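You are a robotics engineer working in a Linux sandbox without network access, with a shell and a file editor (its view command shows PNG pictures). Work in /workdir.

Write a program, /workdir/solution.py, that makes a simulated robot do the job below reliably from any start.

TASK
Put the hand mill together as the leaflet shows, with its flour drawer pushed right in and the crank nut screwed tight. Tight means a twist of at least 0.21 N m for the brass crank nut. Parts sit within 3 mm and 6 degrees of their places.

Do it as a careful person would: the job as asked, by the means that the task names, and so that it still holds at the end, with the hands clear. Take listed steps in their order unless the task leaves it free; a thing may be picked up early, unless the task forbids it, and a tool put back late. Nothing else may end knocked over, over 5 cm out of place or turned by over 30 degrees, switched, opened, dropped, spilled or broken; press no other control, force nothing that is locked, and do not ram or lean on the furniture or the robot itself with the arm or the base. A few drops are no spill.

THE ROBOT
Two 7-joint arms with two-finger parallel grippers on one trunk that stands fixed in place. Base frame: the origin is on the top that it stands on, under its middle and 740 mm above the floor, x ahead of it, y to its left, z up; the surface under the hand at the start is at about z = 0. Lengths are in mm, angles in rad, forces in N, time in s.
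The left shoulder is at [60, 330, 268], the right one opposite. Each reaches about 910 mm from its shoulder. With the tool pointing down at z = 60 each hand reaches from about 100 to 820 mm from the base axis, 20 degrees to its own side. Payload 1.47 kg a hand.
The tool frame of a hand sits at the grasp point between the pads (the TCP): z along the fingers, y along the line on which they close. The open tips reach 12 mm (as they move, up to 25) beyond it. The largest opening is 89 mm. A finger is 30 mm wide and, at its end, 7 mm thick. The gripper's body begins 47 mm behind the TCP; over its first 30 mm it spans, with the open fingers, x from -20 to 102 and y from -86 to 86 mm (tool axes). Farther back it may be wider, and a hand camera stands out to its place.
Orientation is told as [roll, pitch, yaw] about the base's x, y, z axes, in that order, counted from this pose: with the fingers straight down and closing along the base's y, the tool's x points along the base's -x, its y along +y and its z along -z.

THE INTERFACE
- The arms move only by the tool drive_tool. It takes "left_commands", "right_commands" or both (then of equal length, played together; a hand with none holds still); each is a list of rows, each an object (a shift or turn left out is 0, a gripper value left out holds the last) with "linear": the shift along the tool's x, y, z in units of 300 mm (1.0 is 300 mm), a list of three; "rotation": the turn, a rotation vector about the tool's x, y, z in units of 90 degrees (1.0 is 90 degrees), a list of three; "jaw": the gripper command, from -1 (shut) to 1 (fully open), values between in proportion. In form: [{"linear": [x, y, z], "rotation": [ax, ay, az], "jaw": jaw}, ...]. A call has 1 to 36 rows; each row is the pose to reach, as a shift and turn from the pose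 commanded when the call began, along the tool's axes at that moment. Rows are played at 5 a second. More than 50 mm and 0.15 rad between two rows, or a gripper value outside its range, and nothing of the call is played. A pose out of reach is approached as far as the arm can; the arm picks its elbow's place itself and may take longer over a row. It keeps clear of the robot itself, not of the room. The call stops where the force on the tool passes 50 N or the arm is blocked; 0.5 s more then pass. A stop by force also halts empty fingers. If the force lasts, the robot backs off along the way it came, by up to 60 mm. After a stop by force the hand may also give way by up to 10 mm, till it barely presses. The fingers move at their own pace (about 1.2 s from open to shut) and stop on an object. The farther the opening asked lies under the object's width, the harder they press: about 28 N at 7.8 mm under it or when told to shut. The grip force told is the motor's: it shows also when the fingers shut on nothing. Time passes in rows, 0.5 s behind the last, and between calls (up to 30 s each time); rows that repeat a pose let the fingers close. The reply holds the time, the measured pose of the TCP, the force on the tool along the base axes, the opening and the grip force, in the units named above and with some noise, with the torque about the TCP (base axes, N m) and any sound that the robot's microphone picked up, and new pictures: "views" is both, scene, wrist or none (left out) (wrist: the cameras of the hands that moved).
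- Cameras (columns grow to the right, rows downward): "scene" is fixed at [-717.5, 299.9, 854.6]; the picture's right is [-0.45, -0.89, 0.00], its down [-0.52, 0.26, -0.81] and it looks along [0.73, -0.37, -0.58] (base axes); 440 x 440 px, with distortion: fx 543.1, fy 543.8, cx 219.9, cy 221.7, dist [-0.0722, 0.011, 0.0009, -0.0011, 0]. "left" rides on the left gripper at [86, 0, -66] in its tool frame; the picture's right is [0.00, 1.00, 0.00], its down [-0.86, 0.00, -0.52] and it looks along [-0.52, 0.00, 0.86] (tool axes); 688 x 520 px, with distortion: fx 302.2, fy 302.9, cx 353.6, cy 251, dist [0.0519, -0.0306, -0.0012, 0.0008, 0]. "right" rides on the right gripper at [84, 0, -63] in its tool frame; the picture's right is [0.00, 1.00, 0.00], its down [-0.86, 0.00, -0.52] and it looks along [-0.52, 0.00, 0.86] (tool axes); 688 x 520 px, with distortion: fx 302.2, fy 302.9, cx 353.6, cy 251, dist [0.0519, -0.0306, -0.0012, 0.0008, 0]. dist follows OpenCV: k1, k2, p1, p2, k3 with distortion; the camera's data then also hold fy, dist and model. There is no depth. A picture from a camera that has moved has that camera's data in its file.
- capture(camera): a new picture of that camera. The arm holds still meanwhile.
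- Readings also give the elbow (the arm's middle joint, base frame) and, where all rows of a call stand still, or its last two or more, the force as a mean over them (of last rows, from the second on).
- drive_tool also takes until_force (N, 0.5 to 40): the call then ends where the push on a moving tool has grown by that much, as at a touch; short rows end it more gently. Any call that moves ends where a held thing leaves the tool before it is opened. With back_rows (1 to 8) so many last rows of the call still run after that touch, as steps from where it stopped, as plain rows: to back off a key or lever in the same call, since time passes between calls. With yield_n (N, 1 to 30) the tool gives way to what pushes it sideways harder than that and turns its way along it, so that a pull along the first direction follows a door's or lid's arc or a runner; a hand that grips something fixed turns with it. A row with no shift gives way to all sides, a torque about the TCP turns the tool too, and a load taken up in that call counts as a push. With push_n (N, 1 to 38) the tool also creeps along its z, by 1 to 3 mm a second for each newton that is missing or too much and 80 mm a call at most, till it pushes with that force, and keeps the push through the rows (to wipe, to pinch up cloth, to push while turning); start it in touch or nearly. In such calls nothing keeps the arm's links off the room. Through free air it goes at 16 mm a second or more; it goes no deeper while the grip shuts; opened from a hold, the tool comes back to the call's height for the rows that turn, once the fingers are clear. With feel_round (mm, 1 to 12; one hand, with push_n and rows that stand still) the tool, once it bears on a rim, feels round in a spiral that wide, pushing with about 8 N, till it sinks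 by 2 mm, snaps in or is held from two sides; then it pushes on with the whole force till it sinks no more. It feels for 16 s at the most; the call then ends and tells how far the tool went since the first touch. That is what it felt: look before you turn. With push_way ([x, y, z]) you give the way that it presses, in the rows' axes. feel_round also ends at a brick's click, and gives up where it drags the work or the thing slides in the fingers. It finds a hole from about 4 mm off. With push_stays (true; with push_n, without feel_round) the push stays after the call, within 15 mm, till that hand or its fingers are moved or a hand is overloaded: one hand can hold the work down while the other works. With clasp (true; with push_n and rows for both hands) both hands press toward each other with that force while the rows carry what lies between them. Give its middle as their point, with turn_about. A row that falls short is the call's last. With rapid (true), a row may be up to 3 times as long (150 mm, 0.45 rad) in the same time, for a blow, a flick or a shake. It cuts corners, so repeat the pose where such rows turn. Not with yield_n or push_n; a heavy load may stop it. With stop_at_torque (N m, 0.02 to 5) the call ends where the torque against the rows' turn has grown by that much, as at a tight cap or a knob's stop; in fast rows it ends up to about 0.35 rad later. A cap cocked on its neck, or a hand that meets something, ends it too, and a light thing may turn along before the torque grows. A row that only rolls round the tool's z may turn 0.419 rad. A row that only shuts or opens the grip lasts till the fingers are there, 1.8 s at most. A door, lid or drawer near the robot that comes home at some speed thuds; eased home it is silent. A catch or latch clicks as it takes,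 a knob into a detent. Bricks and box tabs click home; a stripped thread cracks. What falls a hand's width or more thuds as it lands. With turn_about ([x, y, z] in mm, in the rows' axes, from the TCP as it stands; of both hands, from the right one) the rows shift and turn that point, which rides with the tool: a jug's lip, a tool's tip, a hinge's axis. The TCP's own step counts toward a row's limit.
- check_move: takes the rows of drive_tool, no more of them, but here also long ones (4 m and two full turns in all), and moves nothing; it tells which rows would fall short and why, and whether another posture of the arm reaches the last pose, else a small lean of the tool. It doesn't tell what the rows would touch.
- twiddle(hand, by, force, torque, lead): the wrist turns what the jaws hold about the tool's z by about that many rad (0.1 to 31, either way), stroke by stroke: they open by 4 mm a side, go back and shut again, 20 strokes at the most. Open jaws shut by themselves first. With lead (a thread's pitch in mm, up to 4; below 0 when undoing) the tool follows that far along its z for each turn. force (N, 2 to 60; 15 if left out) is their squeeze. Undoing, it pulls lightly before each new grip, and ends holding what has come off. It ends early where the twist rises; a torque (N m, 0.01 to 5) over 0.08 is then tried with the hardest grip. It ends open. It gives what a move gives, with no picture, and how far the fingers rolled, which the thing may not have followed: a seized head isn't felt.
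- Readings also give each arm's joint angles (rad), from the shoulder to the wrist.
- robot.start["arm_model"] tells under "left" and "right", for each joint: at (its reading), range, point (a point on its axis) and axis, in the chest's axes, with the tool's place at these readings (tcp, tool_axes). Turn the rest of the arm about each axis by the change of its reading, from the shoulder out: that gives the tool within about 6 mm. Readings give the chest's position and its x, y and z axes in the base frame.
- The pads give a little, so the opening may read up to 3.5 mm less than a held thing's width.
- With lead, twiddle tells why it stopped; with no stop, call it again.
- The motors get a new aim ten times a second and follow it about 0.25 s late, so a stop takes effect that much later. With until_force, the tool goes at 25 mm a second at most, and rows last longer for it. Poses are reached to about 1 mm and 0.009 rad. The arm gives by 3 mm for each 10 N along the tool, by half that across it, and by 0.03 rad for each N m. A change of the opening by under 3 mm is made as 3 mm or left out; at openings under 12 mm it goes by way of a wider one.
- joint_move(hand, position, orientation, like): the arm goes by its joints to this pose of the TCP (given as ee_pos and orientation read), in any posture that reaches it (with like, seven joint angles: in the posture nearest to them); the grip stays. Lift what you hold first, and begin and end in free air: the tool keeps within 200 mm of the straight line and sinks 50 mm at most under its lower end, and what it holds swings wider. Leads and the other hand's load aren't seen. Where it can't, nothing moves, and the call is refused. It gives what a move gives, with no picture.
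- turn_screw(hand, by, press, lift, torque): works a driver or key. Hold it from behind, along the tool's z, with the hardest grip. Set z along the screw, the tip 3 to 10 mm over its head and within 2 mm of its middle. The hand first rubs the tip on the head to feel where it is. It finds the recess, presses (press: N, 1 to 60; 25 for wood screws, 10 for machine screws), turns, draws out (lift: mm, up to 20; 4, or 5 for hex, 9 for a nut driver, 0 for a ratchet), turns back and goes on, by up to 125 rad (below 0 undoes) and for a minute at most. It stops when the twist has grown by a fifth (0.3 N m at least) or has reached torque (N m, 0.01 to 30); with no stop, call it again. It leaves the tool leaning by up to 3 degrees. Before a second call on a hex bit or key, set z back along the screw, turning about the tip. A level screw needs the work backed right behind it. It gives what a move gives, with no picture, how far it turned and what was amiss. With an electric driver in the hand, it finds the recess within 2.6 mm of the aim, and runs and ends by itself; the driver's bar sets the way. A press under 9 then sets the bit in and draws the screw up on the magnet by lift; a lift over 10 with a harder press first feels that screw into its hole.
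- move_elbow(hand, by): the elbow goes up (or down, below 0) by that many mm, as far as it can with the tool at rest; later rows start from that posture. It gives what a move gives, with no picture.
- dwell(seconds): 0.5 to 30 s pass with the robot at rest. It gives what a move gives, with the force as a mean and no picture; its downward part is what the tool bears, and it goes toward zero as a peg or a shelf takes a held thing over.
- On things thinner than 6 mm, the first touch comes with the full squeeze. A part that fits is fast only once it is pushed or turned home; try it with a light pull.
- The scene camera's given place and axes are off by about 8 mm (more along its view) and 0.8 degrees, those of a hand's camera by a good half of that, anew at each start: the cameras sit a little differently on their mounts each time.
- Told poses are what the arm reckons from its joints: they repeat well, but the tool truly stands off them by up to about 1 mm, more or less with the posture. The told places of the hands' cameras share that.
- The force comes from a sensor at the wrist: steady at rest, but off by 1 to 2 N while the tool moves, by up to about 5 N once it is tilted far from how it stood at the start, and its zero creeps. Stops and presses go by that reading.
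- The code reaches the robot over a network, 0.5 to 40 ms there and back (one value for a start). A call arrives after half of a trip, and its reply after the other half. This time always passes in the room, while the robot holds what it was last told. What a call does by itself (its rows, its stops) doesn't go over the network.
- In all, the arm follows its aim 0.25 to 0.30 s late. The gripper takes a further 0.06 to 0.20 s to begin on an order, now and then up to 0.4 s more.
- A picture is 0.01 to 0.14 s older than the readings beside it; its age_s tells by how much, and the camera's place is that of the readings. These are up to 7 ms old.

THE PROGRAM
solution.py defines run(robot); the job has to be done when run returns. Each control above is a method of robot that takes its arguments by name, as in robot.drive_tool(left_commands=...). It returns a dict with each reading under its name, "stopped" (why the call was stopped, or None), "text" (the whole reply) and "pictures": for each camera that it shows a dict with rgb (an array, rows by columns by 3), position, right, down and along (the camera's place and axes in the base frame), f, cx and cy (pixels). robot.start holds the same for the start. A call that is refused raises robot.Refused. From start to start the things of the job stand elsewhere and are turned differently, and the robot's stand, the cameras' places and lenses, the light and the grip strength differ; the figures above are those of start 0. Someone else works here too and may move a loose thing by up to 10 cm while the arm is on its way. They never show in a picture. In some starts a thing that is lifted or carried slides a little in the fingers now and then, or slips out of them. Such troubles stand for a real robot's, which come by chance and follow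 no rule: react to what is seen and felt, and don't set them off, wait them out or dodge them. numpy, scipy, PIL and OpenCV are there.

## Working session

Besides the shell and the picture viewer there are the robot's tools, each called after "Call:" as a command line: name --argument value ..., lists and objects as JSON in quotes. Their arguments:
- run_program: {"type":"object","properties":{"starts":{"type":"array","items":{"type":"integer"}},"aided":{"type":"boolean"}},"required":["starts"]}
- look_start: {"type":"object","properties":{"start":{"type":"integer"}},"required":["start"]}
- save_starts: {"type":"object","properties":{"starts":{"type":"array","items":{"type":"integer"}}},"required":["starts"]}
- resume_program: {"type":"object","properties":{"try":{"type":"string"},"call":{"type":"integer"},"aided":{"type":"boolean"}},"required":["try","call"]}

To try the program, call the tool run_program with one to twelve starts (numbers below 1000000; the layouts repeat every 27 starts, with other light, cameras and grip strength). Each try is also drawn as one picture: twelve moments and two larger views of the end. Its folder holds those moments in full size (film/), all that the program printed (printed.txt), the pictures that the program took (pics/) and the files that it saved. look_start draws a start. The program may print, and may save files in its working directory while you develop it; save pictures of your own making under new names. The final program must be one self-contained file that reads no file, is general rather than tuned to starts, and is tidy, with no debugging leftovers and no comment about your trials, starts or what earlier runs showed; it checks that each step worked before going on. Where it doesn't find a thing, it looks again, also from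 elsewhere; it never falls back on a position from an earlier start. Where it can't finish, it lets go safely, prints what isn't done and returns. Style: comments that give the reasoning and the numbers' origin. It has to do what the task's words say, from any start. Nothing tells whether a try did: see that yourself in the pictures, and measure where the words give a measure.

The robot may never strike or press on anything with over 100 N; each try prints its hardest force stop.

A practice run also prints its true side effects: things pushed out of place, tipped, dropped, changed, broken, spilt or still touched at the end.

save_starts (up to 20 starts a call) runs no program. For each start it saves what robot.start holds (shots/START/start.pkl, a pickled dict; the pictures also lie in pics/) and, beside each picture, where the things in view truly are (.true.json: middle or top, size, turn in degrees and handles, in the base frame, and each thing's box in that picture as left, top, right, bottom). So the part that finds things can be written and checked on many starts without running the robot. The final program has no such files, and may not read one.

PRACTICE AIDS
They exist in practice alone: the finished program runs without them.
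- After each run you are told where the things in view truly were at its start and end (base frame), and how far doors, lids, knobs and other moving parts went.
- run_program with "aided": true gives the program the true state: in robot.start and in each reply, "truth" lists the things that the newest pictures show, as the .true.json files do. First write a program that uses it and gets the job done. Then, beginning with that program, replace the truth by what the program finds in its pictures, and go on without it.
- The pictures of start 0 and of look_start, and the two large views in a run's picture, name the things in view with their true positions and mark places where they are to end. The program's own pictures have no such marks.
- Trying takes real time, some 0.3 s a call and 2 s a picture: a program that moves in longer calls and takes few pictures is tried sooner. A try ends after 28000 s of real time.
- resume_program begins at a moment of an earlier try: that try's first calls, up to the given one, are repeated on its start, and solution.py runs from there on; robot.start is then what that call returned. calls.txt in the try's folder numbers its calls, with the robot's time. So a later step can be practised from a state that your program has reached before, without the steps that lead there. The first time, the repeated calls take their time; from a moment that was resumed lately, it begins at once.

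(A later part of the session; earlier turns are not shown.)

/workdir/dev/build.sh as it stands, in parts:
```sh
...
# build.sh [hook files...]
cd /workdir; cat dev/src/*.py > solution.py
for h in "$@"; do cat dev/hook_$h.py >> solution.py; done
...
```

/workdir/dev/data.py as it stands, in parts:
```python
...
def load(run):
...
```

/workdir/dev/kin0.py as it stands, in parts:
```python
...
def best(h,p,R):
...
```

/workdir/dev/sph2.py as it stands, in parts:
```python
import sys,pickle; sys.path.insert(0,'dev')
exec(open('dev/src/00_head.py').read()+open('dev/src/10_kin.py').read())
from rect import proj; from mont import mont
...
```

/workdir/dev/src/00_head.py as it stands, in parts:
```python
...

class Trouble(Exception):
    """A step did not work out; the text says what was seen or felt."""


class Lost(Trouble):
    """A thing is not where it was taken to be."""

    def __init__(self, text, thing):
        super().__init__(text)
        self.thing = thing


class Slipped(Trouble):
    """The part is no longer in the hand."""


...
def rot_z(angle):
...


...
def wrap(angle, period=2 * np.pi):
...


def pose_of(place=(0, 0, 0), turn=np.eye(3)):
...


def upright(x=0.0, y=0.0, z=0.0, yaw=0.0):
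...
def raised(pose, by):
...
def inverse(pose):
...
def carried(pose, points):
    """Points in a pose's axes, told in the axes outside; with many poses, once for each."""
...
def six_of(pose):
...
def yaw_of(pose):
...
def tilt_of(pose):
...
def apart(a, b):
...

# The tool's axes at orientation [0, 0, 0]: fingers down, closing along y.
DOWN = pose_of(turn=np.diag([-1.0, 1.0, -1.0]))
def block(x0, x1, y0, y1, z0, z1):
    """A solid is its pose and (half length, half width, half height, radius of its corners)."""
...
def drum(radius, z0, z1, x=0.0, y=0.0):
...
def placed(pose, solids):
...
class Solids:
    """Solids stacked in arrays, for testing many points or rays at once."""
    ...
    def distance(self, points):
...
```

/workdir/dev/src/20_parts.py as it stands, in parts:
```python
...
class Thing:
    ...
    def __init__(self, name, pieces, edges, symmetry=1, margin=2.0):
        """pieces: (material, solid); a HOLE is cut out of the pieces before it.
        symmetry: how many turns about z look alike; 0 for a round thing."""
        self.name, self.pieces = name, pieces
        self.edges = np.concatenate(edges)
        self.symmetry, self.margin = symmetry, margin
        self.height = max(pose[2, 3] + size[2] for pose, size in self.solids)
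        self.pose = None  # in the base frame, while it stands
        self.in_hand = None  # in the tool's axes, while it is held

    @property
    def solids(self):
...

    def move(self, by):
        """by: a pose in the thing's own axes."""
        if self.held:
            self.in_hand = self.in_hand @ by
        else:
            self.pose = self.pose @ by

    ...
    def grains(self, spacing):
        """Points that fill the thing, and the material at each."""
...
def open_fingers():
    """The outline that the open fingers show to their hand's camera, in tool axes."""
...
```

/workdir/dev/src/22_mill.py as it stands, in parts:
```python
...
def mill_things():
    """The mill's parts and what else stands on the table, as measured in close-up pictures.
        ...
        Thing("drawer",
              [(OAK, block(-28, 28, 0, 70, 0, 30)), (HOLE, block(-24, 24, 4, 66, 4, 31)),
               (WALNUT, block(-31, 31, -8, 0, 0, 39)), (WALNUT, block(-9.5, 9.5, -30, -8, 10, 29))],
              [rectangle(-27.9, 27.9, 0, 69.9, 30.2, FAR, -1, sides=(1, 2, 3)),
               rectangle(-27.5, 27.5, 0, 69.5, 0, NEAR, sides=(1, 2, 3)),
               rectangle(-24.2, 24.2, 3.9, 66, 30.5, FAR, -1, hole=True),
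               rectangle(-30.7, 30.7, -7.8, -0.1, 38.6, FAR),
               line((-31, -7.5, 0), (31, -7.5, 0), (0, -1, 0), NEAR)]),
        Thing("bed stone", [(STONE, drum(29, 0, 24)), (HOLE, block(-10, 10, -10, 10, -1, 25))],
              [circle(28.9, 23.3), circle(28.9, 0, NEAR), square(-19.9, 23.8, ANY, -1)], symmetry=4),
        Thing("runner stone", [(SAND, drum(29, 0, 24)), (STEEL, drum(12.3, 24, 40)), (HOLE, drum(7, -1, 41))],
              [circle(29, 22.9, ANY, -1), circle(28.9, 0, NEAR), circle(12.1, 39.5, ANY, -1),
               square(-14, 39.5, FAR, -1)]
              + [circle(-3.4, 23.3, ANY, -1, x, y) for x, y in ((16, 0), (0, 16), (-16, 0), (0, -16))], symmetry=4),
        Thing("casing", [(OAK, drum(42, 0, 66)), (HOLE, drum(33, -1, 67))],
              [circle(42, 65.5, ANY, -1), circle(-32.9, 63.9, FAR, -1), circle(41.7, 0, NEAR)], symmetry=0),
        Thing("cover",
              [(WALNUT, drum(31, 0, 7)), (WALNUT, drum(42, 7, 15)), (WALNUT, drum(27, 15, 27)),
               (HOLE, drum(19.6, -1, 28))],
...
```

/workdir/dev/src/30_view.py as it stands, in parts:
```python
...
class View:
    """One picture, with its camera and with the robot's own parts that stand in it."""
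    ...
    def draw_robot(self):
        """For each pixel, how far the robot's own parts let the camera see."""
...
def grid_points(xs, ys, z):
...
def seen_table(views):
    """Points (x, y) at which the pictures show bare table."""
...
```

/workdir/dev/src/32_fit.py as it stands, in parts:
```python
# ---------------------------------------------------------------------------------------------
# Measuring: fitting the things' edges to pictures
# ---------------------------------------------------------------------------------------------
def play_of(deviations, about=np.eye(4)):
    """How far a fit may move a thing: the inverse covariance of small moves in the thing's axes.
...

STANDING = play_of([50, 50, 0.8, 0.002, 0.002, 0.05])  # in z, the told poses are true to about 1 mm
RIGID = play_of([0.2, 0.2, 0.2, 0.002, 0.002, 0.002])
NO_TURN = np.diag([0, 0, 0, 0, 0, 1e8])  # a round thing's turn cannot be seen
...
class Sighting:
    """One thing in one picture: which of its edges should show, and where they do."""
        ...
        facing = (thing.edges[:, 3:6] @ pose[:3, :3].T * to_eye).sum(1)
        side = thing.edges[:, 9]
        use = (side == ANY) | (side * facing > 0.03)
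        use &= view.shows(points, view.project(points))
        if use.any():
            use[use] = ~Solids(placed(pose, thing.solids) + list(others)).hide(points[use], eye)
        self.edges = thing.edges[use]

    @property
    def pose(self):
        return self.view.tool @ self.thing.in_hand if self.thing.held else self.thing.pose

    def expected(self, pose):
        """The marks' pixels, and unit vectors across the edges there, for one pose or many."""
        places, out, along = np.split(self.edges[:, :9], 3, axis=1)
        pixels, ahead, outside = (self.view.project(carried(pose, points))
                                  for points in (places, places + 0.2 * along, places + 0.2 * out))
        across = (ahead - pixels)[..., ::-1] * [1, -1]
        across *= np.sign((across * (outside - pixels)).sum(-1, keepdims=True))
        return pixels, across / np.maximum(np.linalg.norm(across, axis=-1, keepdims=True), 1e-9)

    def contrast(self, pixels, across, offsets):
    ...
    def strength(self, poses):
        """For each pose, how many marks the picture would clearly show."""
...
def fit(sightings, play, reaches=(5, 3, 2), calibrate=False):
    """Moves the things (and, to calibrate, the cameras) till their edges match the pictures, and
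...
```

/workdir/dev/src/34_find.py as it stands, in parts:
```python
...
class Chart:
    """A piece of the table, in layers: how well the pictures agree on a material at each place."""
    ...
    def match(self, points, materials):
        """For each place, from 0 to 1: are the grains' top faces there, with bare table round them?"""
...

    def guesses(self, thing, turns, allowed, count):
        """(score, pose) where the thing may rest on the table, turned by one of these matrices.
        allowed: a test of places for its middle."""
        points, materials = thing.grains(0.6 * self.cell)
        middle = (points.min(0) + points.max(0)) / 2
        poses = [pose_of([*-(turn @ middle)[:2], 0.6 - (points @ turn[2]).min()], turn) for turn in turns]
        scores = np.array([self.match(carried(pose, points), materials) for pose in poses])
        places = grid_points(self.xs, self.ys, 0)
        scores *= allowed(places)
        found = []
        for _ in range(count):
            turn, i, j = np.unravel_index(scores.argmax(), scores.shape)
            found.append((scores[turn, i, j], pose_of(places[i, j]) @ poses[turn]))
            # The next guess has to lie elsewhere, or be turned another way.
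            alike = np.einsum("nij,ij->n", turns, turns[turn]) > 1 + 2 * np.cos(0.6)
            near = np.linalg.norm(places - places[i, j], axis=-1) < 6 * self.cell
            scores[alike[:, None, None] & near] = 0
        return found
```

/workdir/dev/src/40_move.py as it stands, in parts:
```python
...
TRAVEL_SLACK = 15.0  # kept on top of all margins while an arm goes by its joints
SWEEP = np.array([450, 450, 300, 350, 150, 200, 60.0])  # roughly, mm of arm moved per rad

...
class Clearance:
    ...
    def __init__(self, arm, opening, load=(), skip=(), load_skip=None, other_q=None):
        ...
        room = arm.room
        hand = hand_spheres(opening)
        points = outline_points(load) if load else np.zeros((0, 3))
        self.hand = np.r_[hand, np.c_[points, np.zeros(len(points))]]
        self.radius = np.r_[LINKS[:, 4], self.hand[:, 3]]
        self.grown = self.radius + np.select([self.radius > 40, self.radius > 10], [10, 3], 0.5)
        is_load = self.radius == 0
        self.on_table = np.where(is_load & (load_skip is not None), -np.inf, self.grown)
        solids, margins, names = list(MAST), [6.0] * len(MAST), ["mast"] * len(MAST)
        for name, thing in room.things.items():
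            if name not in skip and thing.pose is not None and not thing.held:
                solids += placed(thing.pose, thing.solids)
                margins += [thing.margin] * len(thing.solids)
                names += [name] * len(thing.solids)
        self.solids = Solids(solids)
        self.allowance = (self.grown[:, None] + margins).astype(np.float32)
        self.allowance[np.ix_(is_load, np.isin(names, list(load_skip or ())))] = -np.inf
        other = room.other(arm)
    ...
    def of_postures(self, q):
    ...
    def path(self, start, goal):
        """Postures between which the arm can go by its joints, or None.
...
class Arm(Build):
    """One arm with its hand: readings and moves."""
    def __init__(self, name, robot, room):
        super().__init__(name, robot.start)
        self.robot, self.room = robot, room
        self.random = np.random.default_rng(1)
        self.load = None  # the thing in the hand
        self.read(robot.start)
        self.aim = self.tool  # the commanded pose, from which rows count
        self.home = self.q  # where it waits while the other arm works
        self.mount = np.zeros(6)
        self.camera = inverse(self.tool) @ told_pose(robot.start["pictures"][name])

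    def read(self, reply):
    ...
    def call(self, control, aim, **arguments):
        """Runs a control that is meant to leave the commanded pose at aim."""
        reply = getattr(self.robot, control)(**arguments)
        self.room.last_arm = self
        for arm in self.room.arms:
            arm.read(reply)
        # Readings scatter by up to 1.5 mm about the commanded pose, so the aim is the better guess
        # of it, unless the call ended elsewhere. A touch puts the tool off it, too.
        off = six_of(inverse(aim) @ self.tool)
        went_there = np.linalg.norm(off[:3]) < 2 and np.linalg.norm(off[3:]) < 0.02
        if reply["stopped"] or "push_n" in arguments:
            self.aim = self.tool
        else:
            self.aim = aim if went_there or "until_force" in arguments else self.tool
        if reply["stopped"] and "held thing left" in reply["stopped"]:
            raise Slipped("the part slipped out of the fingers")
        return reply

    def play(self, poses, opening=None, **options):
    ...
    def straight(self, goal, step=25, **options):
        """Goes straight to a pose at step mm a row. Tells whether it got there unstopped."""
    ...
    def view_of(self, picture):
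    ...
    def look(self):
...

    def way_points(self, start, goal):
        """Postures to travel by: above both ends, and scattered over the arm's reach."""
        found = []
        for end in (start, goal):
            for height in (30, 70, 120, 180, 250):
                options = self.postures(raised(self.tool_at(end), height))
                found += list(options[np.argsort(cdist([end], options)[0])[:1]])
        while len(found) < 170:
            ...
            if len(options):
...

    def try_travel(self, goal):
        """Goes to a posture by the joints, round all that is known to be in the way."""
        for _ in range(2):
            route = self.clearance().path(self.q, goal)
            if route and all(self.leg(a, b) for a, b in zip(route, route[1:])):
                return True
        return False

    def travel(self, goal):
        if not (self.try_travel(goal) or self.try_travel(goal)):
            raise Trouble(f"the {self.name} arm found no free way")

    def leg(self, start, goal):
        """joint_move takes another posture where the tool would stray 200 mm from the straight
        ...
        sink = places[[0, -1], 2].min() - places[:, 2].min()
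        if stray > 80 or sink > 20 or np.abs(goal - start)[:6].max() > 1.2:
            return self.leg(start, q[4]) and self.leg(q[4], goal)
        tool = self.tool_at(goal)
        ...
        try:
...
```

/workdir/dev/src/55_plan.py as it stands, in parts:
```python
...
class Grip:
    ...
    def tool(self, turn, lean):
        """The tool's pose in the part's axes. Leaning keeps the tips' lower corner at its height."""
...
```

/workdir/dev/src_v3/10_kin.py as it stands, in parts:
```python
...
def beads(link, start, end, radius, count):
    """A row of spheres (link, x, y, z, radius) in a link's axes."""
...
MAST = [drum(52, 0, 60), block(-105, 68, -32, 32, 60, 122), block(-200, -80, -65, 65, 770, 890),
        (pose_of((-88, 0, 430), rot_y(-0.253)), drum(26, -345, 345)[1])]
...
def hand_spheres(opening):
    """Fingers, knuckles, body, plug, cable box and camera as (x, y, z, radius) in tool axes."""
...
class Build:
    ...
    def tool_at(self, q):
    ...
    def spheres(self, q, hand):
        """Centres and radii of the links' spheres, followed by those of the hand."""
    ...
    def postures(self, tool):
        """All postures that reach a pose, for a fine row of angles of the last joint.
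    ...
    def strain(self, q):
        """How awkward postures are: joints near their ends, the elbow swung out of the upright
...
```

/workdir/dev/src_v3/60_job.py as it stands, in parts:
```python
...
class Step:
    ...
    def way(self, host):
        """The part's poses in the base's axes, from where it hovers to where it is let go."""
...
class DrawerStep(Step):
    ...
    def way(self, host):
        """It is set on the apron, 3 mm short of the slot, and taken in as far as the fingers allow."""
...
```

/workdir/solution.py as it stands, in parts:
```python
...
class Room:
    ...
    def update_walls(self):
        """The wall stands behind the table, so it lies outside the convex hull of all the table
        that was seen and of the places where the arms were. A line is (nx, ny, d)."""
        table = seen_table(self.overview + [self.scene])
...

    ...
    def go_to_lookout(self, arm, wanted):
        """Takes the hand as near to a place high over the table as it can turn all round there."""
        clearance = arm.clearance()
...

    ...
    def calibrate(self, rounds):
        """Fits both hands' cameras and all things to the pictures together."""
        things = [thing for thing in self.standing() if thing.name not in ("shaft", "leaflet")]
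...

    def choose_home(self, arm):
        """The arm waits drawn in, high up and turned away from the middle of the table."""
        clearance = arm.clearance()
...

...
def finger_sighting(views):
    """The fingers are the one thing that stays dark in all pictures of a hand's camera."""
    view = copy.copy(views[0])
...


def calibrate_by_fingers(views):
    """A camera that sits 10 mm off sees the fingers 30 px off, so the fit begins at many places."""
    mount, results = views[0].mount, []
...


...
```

View /tmp/a.png

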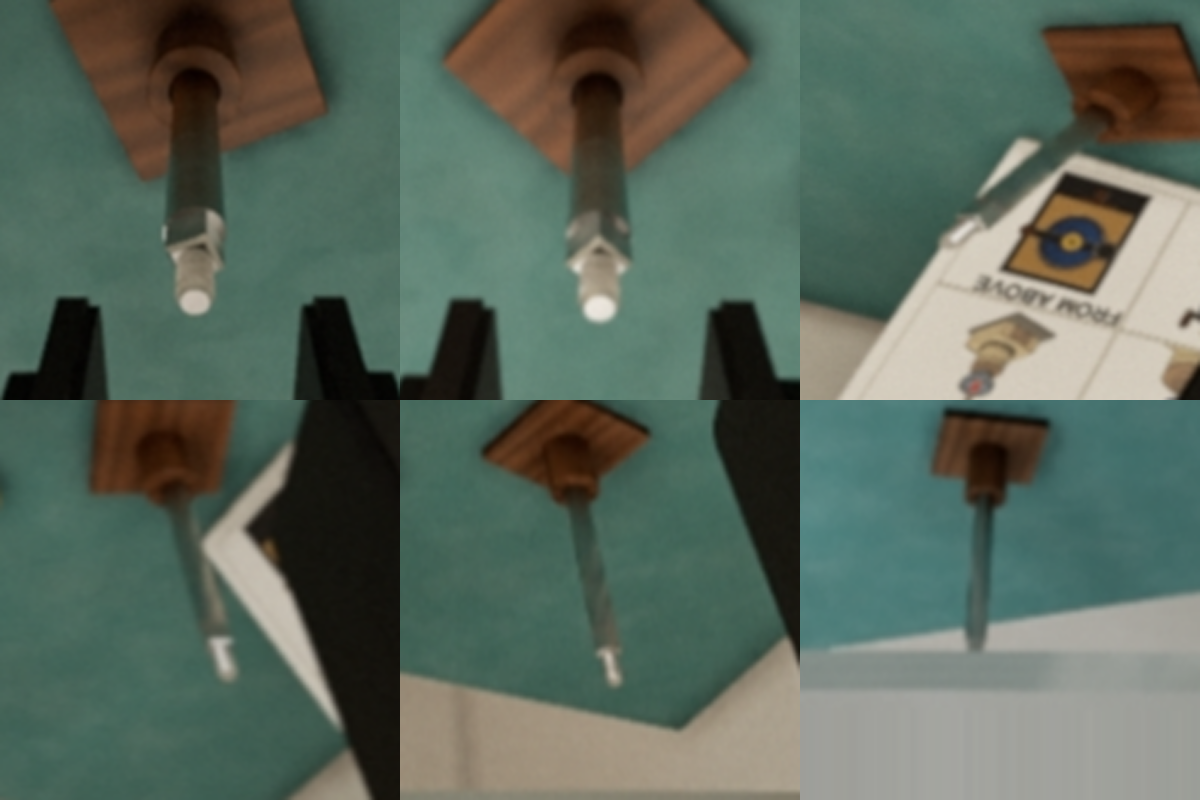

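```bash
cd /workdir; cp -r dev/src dev/src_v4; python3 - <<'E'
import re
def sub(p,a,b,n=1):
    p='dev/src/'+p; s=open(p).read(); assert s.count(a)>=1,(p,a); open(p,'w').write(s.replace(a,b) if n==0 else s.replace(a,b,n))
# --- head
sub('00_head.py','''class Trouble(Exception):
    """A step did not work out; the text says what was seen or felt."""


class Lost(Trouble):
    """A thing is not where it was taken to be."""

    def __init__(self, text, thing):
        super().__init__(text)
        self.thing = thing


class Slipped(Trouble):
    """The part is no longer in the hand."""
''','''class Trouble(Exception):
    """A step did not work out; the text says what was seen or felt."""

    def __init__(self, text, lost=None):
        """lost: a thing that may not be where it was taken to be."""
        super().__init__(text)
        self.lost = lost
''')
# --- parts
sub('20_parts.py','''        self.in_hand = None  # in the tool's axes, while it is held
''','''        self.in_hand = None  # in the tool's axes, while it is held
        self.rest = None  # how it lies, if it has toppled
''')
sub('20_parts.py','''    def move(self, by):''','''    @property
    def level(self):
        """In its own axes, a frame on the ground under it with z straight up."""
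        return inverse(self.rest.pose) if self.rest else np.eye(4)

    def move(self, by):''')
# --- move
sub('40_move.py','''        solids, margins, names = list(MAST), [6.0] * len(MAST), ["mast"] * len(MAST)
''','''        solids = MAST + room.unknown
        margins, names = [6.0] * len(solids), [""] * len(solids)
''')
sub('40_move.py','''        self.load = None  # the thing in the hand
''','''        self.load = self.hold = None  # the thing in the hand, and the grip on it
''')
sub('40_move.py','''        if reply["stopped"] and "held thing left" in reply["stopped"]:
            raise Slipped("the part slipped out of the fingers")
        return reply
''','''        if self.load and ("held thing left" in (reply["stopped"] or "") or self.opening < self.hold.width - 6):
            thing = self.unload()
            raise Trouble(f"the {thing.name} slipped out of the fingers", thing)
        return reply

    def unload(self):
        thing = self.load
        thing.pose = self.tool @ thing.in_hand
        thing.in_hand = self.load = None
        return thing
''')
sub('40_move.py','''    def way_points(self''','''    def rise(self, height):
        """Backs straight up, till nothing of hand and load is under that height or room runs out."""
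        clearance = self.clearance()
        lowest = (carried(self.aim, clearance.hand[:, :3])[:, 2] - clearance.hand[:, 3]).min()
        q, by = self.q, 0
        slack = min(clearance.of_postures(q[None])[0], 0)
        while by < max(height - lowest, 30):
            options = self.postures(raised(self.aim, by + 15))
            q = options[cdist([q], options).argmin()] if len(options) else None
            # At first the fingers may still be round a thing.
            if q is None or (by >= 60 and clearance.of_postures(q[None])[0] < slack):
                break
            by += 15
        self.straight(raised(self.aim, by), 6, until_force=15)

    def way_points(self''')
sub('40_move.py','''        for _ in range(2):
            route = self.clearance().path(self.q, goal)
            if route and all(self.leg(a, b) for a, b in zip(route, route[1:])):
                return True
        return False
''','''        for _ in range(2):
            route = self.clearance().path(self.q, goal)
            if route and all(self.leg(a, b) for a, b in zip(route, route[1:])):
                return True
            # With the upper arm upright, two joints share one axis and may end otherwise than asked.
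            if route and np.abs(inverse(self.tool) @ self.tool_at(goal) - np.eye(4)).max() < 0.05 + 3 * (np.arange(4) == 3).max() * 0:
                return True
        return False
''')
sub('40_move.py','''            if route and np.abs(inverse(self.tool) @ self.tool_at(goal) - np.eye(4)).max() < 0.05 + 3 * (np.arange(4) == 3).max() * 0:
''','''            if route and is_near(self.tool, self.tool_at(goal), 3, 0.03):
''')
sub('40_move.py','''        off = six_of(inverse(aim) @ self.tool)
        went_there = np.linalg.norm(off[:3]) < 2 and np.linalg.norm(off[3:]) < 0.02
''','''        went_there = is_near(self.tool, aim, 2, 0.02)
''')
sub('00_head.py','''# The tool's axes at orientation''','''def is_near(a, b, distance, angle):
    return apart(a, b) < distance and np.linalg.norm(six_of(inverse(a) @ b)[3:]) < angle


# The tool's axes at orientation''')
sub('40_move.py','''        if stray > 80 or sink > 20 or np.abs(goal - start)[:6].max() > 1.2:
''','''        hurried = self.load and np.linalg.norm(places[-1] - places[0]) > CARRY_LEG
        if stray > 80 or sink > 20 or np.abs(goal - start)[:6].max() > 1.2 or hurried:
''')
sub('40_move.py','''SWEEP = np''','''CARRY_LEG = 90.0  # a move by the joints takes a second or so: a load then goes at 0.1 m/s
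SWEEP = np''')
# --- find
sub('34_find.py',s:=open('dev/src/34_find.py').read().split('    def guesses')[1].join(['    def guesses','']),'''    def guesses(self, thing, yaws, allowed, count):
        """(score, level frame) for where the thing may rest on the table, turned by one of the yaws.
        allowed: a test of places for its middle."""
        points, materials = thing.grains(0.6 * self.cell)
        points = carried(inverse(thing.level), points)
        middle = (points.min(0) + points.max(0)) / 2
        frames = [upright(yaw=yaw) @ upright(*-middle[:2]) for yaw in yaws]
        scores = np.array([self.match(carried(frame, points), materials) for frame in frames])
        places = grid_points(self.xs, self.ys, 0)
        scores *= allowed(places)
        found = []
        for _ in range(count):
            turn, i, j = np.unravel_index(scores.argmax(), scores.shape)
            found.append((scores[turn, i, j], pose_of(places[i, j]) @ frames[turn]))
            # The next guess has to lie elsewhere, or be turned another way.
            alike = np.abs(wrap(yaws - yaws[turn])) < 0.6
            near = np.linalg.norm(places - places[i, j], axis=-1) < 6 * self.cell
            scores[alike[:, None, None] & near] = 0
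        return found
''')
sub('32_fit.py','''STANDING = play_of([50, 50, 0.8, 0.002, 0.002, 0.05])  # in z, the told poses are true to about 1 mm
''','''STANDING = [50, 50, 0.8, 0.002, 0.002, 0.05]  # in z, the told poses are true to about 1 mm
''')
E
cat > dev/src/50_room.py <<'E'


# ---------------------------------------------------------------------------------------------
# The room: what is where
# ---------------------------------------------------------------------------------------------
LOOKOUT_HEIGHT = 335.0  # the open fingers then pass 58 mm over the tallest thing, the leaflet
LOOKOUT_TURNS = np.radians([-135, -45, 45, 135])  # of the last joint: four pictures all round
LOOKOUTS = [(560, -150), (560, 150), (380, -520), (380, 520), (200, -130), (200, 130)]
FOUND = 0.5  # of a thing that is there, 0.7 to 1 of the marks agree
SURE = 0.7
# Large things first: they tell what they hide, and where nothing else can stand.
SEARCH_ORDER = ["leaflet", "base", "casing", "hopper", "holder", "cover", "drawer", "runner stone",
                "bed stone", "crank", "nut", "shaft"]


def moves(x=0, y=0, z=0, yaw=0, step=1.5, turn=0.03):
    """All moves up to so far either way, on a grid."""
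    axes = [each * np.arange(-int(limit / each), int(limit / each) + 1)
            for limit, each in zip((x, y, z, yaw), (step, step, step, turn))]
    return np.array([upright(*move) for move in product(*axes)])


def searches_for(thing, reach):
    """For a thing on the table that may be reach mm off."""
    if thing.name == "leaflet":
        return [moves(y=reach, yaw=0.13, step=2, turn=0.01), moves(x=150, step=2)]
    if thing.name.endswith("stone") and not thing.rest:
        # Its outline does not tell how its square is turned.
        return [moves(reach, reach, step=reach / 8), moves(yaw=0.8)]
    return [moves(reach, reach, yaw=0.07 * bool(thing.symmetry or thing.rest), step=reach / 8, turn=0.07)]


class Room:
    def __init__(self, robot):
        self.robot = robot
        self.things = mill_things()
        self.arms = [Arm(name, robot, self) for name in ("right", "left")]
        self.last_arm = self.arms[0]
        pictures = robot.start["pictures"]
        self.overview = [arm.view_of(pictures[arm.name]) for arm in self.arms]
        self.scene = View(pictures["scene"], None, np.zeros(6), self.robot_spheres())
        self.been = np.zeros((0, 2))
        self.update_walls()
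        # Till the things are found, anything up to the leaflet's height may stand anywhere.
        self.unknown = [block(210, 1200, -900, 900, 0, 263)]

    def other(self, arm):
        return self.arms[arm is self.arms[0]]

    def robot_spheres(self):
        mast = np.array(beads(0, (0, 0, 25), (0, 0, 85), 60, 2) + beads(0, (-5, 0, 110), (-170, 0, 750), 30, 22))
        parts = [arm.spheres(arm.q, hand_spheres(arm.opening)) for arm in self.arms]
        parts.append((mast[:, 1:4], mast[:, 4]))
        return tuple(np.concatenate(arrays) for arrays in zip(*parts))

    def update_walls(self):
        """The wall stands behind the table, so it lies outside the convex hull of all the table
        that was seen and of the places where the arms were. A line is (nx, ny, d)."""
        self.table = seen_table(self.overview + [self.scene])
        self.table_edges = ConvexHull(self.table).equations
        self.been = np.r_[self.been, self.robot_spheres()[0][:, :2]]
        lines = ConvexHull(np.r_[self.table, self.been]).equations
        self.walls = lines[lines[:, 0] > 0.3]

    def standing(self, without=()):
        return [thing for thing in self.things.values()
                if thing.pose is not None and not thing.held and thing not in without]

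    def standing_solids(self, without=()):
        return [solid for thing in self.standing(without) for solid in placed(thing.pose, thing.solids)]

    def holder_of(self, thing):
        return next((arm for arm in self.arms if arm.load is thing), None)

    def place_of(self, thing):
        return (self.holder_of(thing).tool @ thing.in_hand if thing.held else thing.pose)[:3, 3]

    # --- Measuring ---------------------------------------------------------------------------

    def sighting(self, view, thing):
        others = self.standing_solids([thing])
        for arm in self.arms:
            if arm.load and arm.load is not thing:
                others += placed((view.tool if view.mount is arm.mount else arm.tool) @ arm.load.in_hand, arm.load.solids)
        return Sighting(view, thing, others)

    def sightings(self, views, thing):
        """The thing in the four nearest pictures that show enough of it."""
        views = sorted(views, key=lambda view: np.linalg.norm(view.pose[:3, 3] - self.place_of(thing)))
        sightings = (self.sighting(view, thing) for view in views)
        return list(islice((each for each in sightings if len(each.edges) >= 8), 4))

    def measure(self, views, thing, searches=(), deviations=STANDING, about=None, least=FOUND):
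        """Fits a thing to pictures. Tells the share of its marks that agree; if too few do, it
        tells 0 and the thing stays where it was taken to be.

        searches: lists of moves; from each in turn the best is taken before a fit. These and the
        deviations that the fit may make count in the frame about, given in the thing's axes.
        """
        about = thing.level if about is None else about
        before, play = (thing.pose, thing.in_hand), {thing: play_of(deviations, about)}
        for search in searches:
            sightings, search = self.sightings(views, thing), about @ search @ inverse(about)
            if sightings:
                thing.move(search[sum(each.strength(each.pose @ search) for each in sightings).argmax()])
                fit(sightings, play, (3,))
        share = fit(self.sightings(views, thing), play, (3, 2))
        if share < least:
            thing.pose, thing.in_hand = before
        return share * (share >= least)

    def calibrate(self, rounds):
        """Fits both hands' cameras and all things to the pictures together."""
        things = [thing for thing in self.standing() if thing.name not in ("shaft", "leaflet")]
        fingers = [finger_sighting(views) for views in rounds]
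        play = {thing: play_of(STANDING) for thing in things} | {each.thing: RIGID for each in fingers}
        for reaches in ((10, 7), (5, 4), (3, 2)):
            sightings = [self.sighting(view, thing) for view in self.overview for thing in things]
            fit(sightings + fingers, play, reaches, calibrate=True)
        for thing in things:
            thing.pose = upright(*thing.pose[:2, 3], 0, yaw_of(thing.pose))

    # --- Finding -----------------------------------------------------------------------------

    def is_free(self, places):
        """Whether places lie on the table and beside all that is known to stand there."""
        feet = [drum(60, 0, 100, *arm.shoulder[:2]) for arm in self.arms]
        low = [(pose, size) for pose, size in MAST + feet + self.standing_solids() if pose[2, 3] - size[2] < 10]
        on_table = (places[..., :2] @ self.table_edges[:, :2].T + self.table_edges[:, 2]).max(-1) < 20
        return on_table & (Solids(low).distance(places + [0, 0, 1]).min(-1) > 4)

    def chart(self, views, cell):
        return Chart(views, self.table.min(0), self.table.max(0), cell)

    def guesses(self, thing, chart):
        """(score, pose) from a thing's colours. The stones' squares are too small to tell so."""
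        looks_round = (thing.name.endswith("stone") or not thing.symmetry) and not tilt_of(thing.level)
        yaws = np.arange(1 if looks_round else 48 // (1 if thing.rest else thing.symmetry)) * np.pi / 24
        thing.pose = None
        found = chart.guesses(thing, yaws, self.is_free, 10 if thing.name == "leaflet" else 4)
        return [(score, frame @ inverse(thing.level)) for score, frame in found if score > 0.15]

    def locate(self, thing, chart, least, rests):
        """Tries the guesses from a thing's colours against its edges, and keeps the best."""
        options = [(0, None, None)]
        for thing.rest in rests:
            for score, thing.pose in self.guesses(thing, chart):
                share = self.measure(chart.views, thing, searches_for(thing, 3 * chart.cell), least=least)
                options.append((score * share, thing.pose, thing.rest))
        _, thing.pose, thing.rest = max(options, key=first)

    def locate_all(self, things, views, least, toppled):
        """Tells which of the things are still missing."""
        fine, coarse = self.chart(views, 4), self.chart(views, 12)
        for thing in sorted(things, key=lambda thing: SEARCH_ORDER.index(thing.name)):
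            rests = [None] + RESTS.get(thing.name, []) * toppled
            self.locate(thing, coarse if thing.name == "leaflet" else fine, least, rests)
        return [thing for thing in things if thing.pose is None]

    def find(self, things, views, near=(), toppled=False):
        """Locates things; till all are found, the hands look from further places."""
        for thing in things:
            thing.pose = None
        things = self.locate_all(things, views, SURE, toppled)
        lookouts = sorted(LOOKOUTS, key=lambda place: cdist([place], near).min() if len(near) else 0)
        for count, place in enumerate(list(near) + lookouts):
            if all(thing.name == "leaflet" for thing in things) and count >= 2 * len(things):
                return  # The leaflet matters only as something in the way.
            arm = min(self.arms, key=lambda arm: (bool(arm.load), np.linalg.norm(arm.shoulder[:2] - place)))
            self.make_way_for(arm)
            if self.go_to_lookout(arm, place):
                views = views + self.look_round(arm)
                things = self.locate_all(things, views, SURE if count < 2 else FOUND, toppled)
        missing = [thing.name for thing in things if thing.name != "leaflet"]
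        if missing:
            raise Trouble("cannot find the " + ", ".join(missing))

    # --- Looking round -----------------------------------------------------------------------

    def go_to_lookout(self, arm, wanted):
        """Takes the hand as near to a place high over the table as it can turn all round there."""
        clearance = arm.clearance()
        places = grid_points(np.arange(60, 700, 40.0), np.arange(-600, 601, 40.0), LOOKOUT_HEIGHT)
        places = places.reshape(-1, 3)
        for place in places[np.argsort(np.linalg.norm(places[:, :2] - wanted, axis=1))[:150]]:
            x, y, _ = place - arm.shoulder
            options = arm.postures(upright(*place, np.arctan2(y, x) + np.pi) @ DOWN)
            if len(options) and arm.strain(options).min() < 1:
                turning = np.tile(options[arm.strain(options).argmin()], (13, 1))
                turning[:, 6] = np.linspace(LOOKOUT_TURNS[0], LOOKOUT_TURNS[-1], 13)
                if clearance.of_postures(turning).min() > TRAVEL_SLACK:
                    return arm.try_travel(turning[0 if arm.q[6] < 0 else -1])
        return False

    def look_round(self, arm):
        """Pictures from where the hand is, with the last joint turned as far round as there is room."""
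        views, clearance = [], arm.clearance()
        for turn in LOOKOUT_TURNS[::1 if arm.q[6] < 0 else -1]:
            goal = np.r_[arm.q[:6], turn]
            if abs(arm.q[6] - turn) < 0.1 or (clearance.of_postures(np.linspace(arm.q, goal, 20)).min() > 5
                                              and arm.leg(arm.q, goal)):
                views.append(arm.look())
        return views or [arm.look()]

    def survey(self):
        for arm in sorted(self.arms, key=lambda arm: -arm.mirror * arm.tool[1, 3]):
            self.go_to_lookout(arm, (320, -230 * arm.mirror))
        rounds = [self.look_round(arm) for arm in self.arms]
        for views in rounds:
            calibrate_by_fingers(views)
            self.overview += views
        self.update_walls()
        for arm in self.arms:
            self.choose_home(arm)
        # The fingers tell little about a camera's tilt; the plainest things, found by colour, do.
        chart = self.chart(self.overview, 5)
        for name in ("base", "casing", "drawer", "cover", "runner stone", "bed stone", "crank", "nut"):
            self.things[name].pose = max(self.guesses(self.things[name], chart), key=first, default=(0, None))[1]
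        self.calibrate(rounds)
        shaft = self.things["shaft"]
        self.find([thing for thing in self.things.values() if thing is not shaft], self.overview)
        self.calibrate(rounds)
        shaft.pose = self.things["holder"].pose @ IN_HOLDER
        self.unknown = []
        for arm in self.arms:
            self.choose_home(arm)

    def choose_home(self, arm):
        """The arm waits drawn in, high up and turned away from the middle of the table."""
        clearance = arm.clearance()
        for bearing in np.radians([90, 110, 70, 130, 50, 150, 30]) * -arm.mirror:
            place = arm.shoulder + rot_z(bearing) @ [290, 0, LOOKOUT_HEIGHT - arm.shoulder[2]]
            options = arm.postures(upright(*place, bearing + np.pi) @ DOWN)
            arm.home = options[arm.strain(options).argmin()]
            if clearance.of_postures(arm.home[None])[0] > TRAVEL_SLACK:
                return
        arm.home = arm.q

    def make_way_for(self, arm):
        other = self.other(arm)
        if not other.load and not is_near(other.tool, other.tool_at(other.home), 10, 0.1):
            other.travel(other.home)


def finger_sighting(views):
    """The fingers are the one thing that stays dark in all pictures of a hand's camera."""
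    view = copy.copy(views[0])
    view.smooth = np.max([each.smooth for each in views], axis=0)
    view.sight = np.full_like(view.sight, 1e4)
    return Sighting(view, open_fingers())


def calibrate_by_fingers(views):
    """A camera that sits 10 mm off sees the fingers 30 px off, so the fit begins at many places."""
    mount, results = views[0].mount, []
    for shift in product((0, -7, 7), (0, -7, 7), (0, -10, 10, -20, 20)):
        mount[:] = *shift, 0, 0, 0
        fingers = finger_sighting(views)
        share = fit([fingers], {fingers.thing: RIGID}, (25, 12, 6, 3), calibrate=True)
        results.append((share, mount.copy()))
        if share > 0.95:
            break
    mount[:] = max(results, key=first)[1]
    for view in views:
        view.draw_robot()
E
```

```text
(no output)
```

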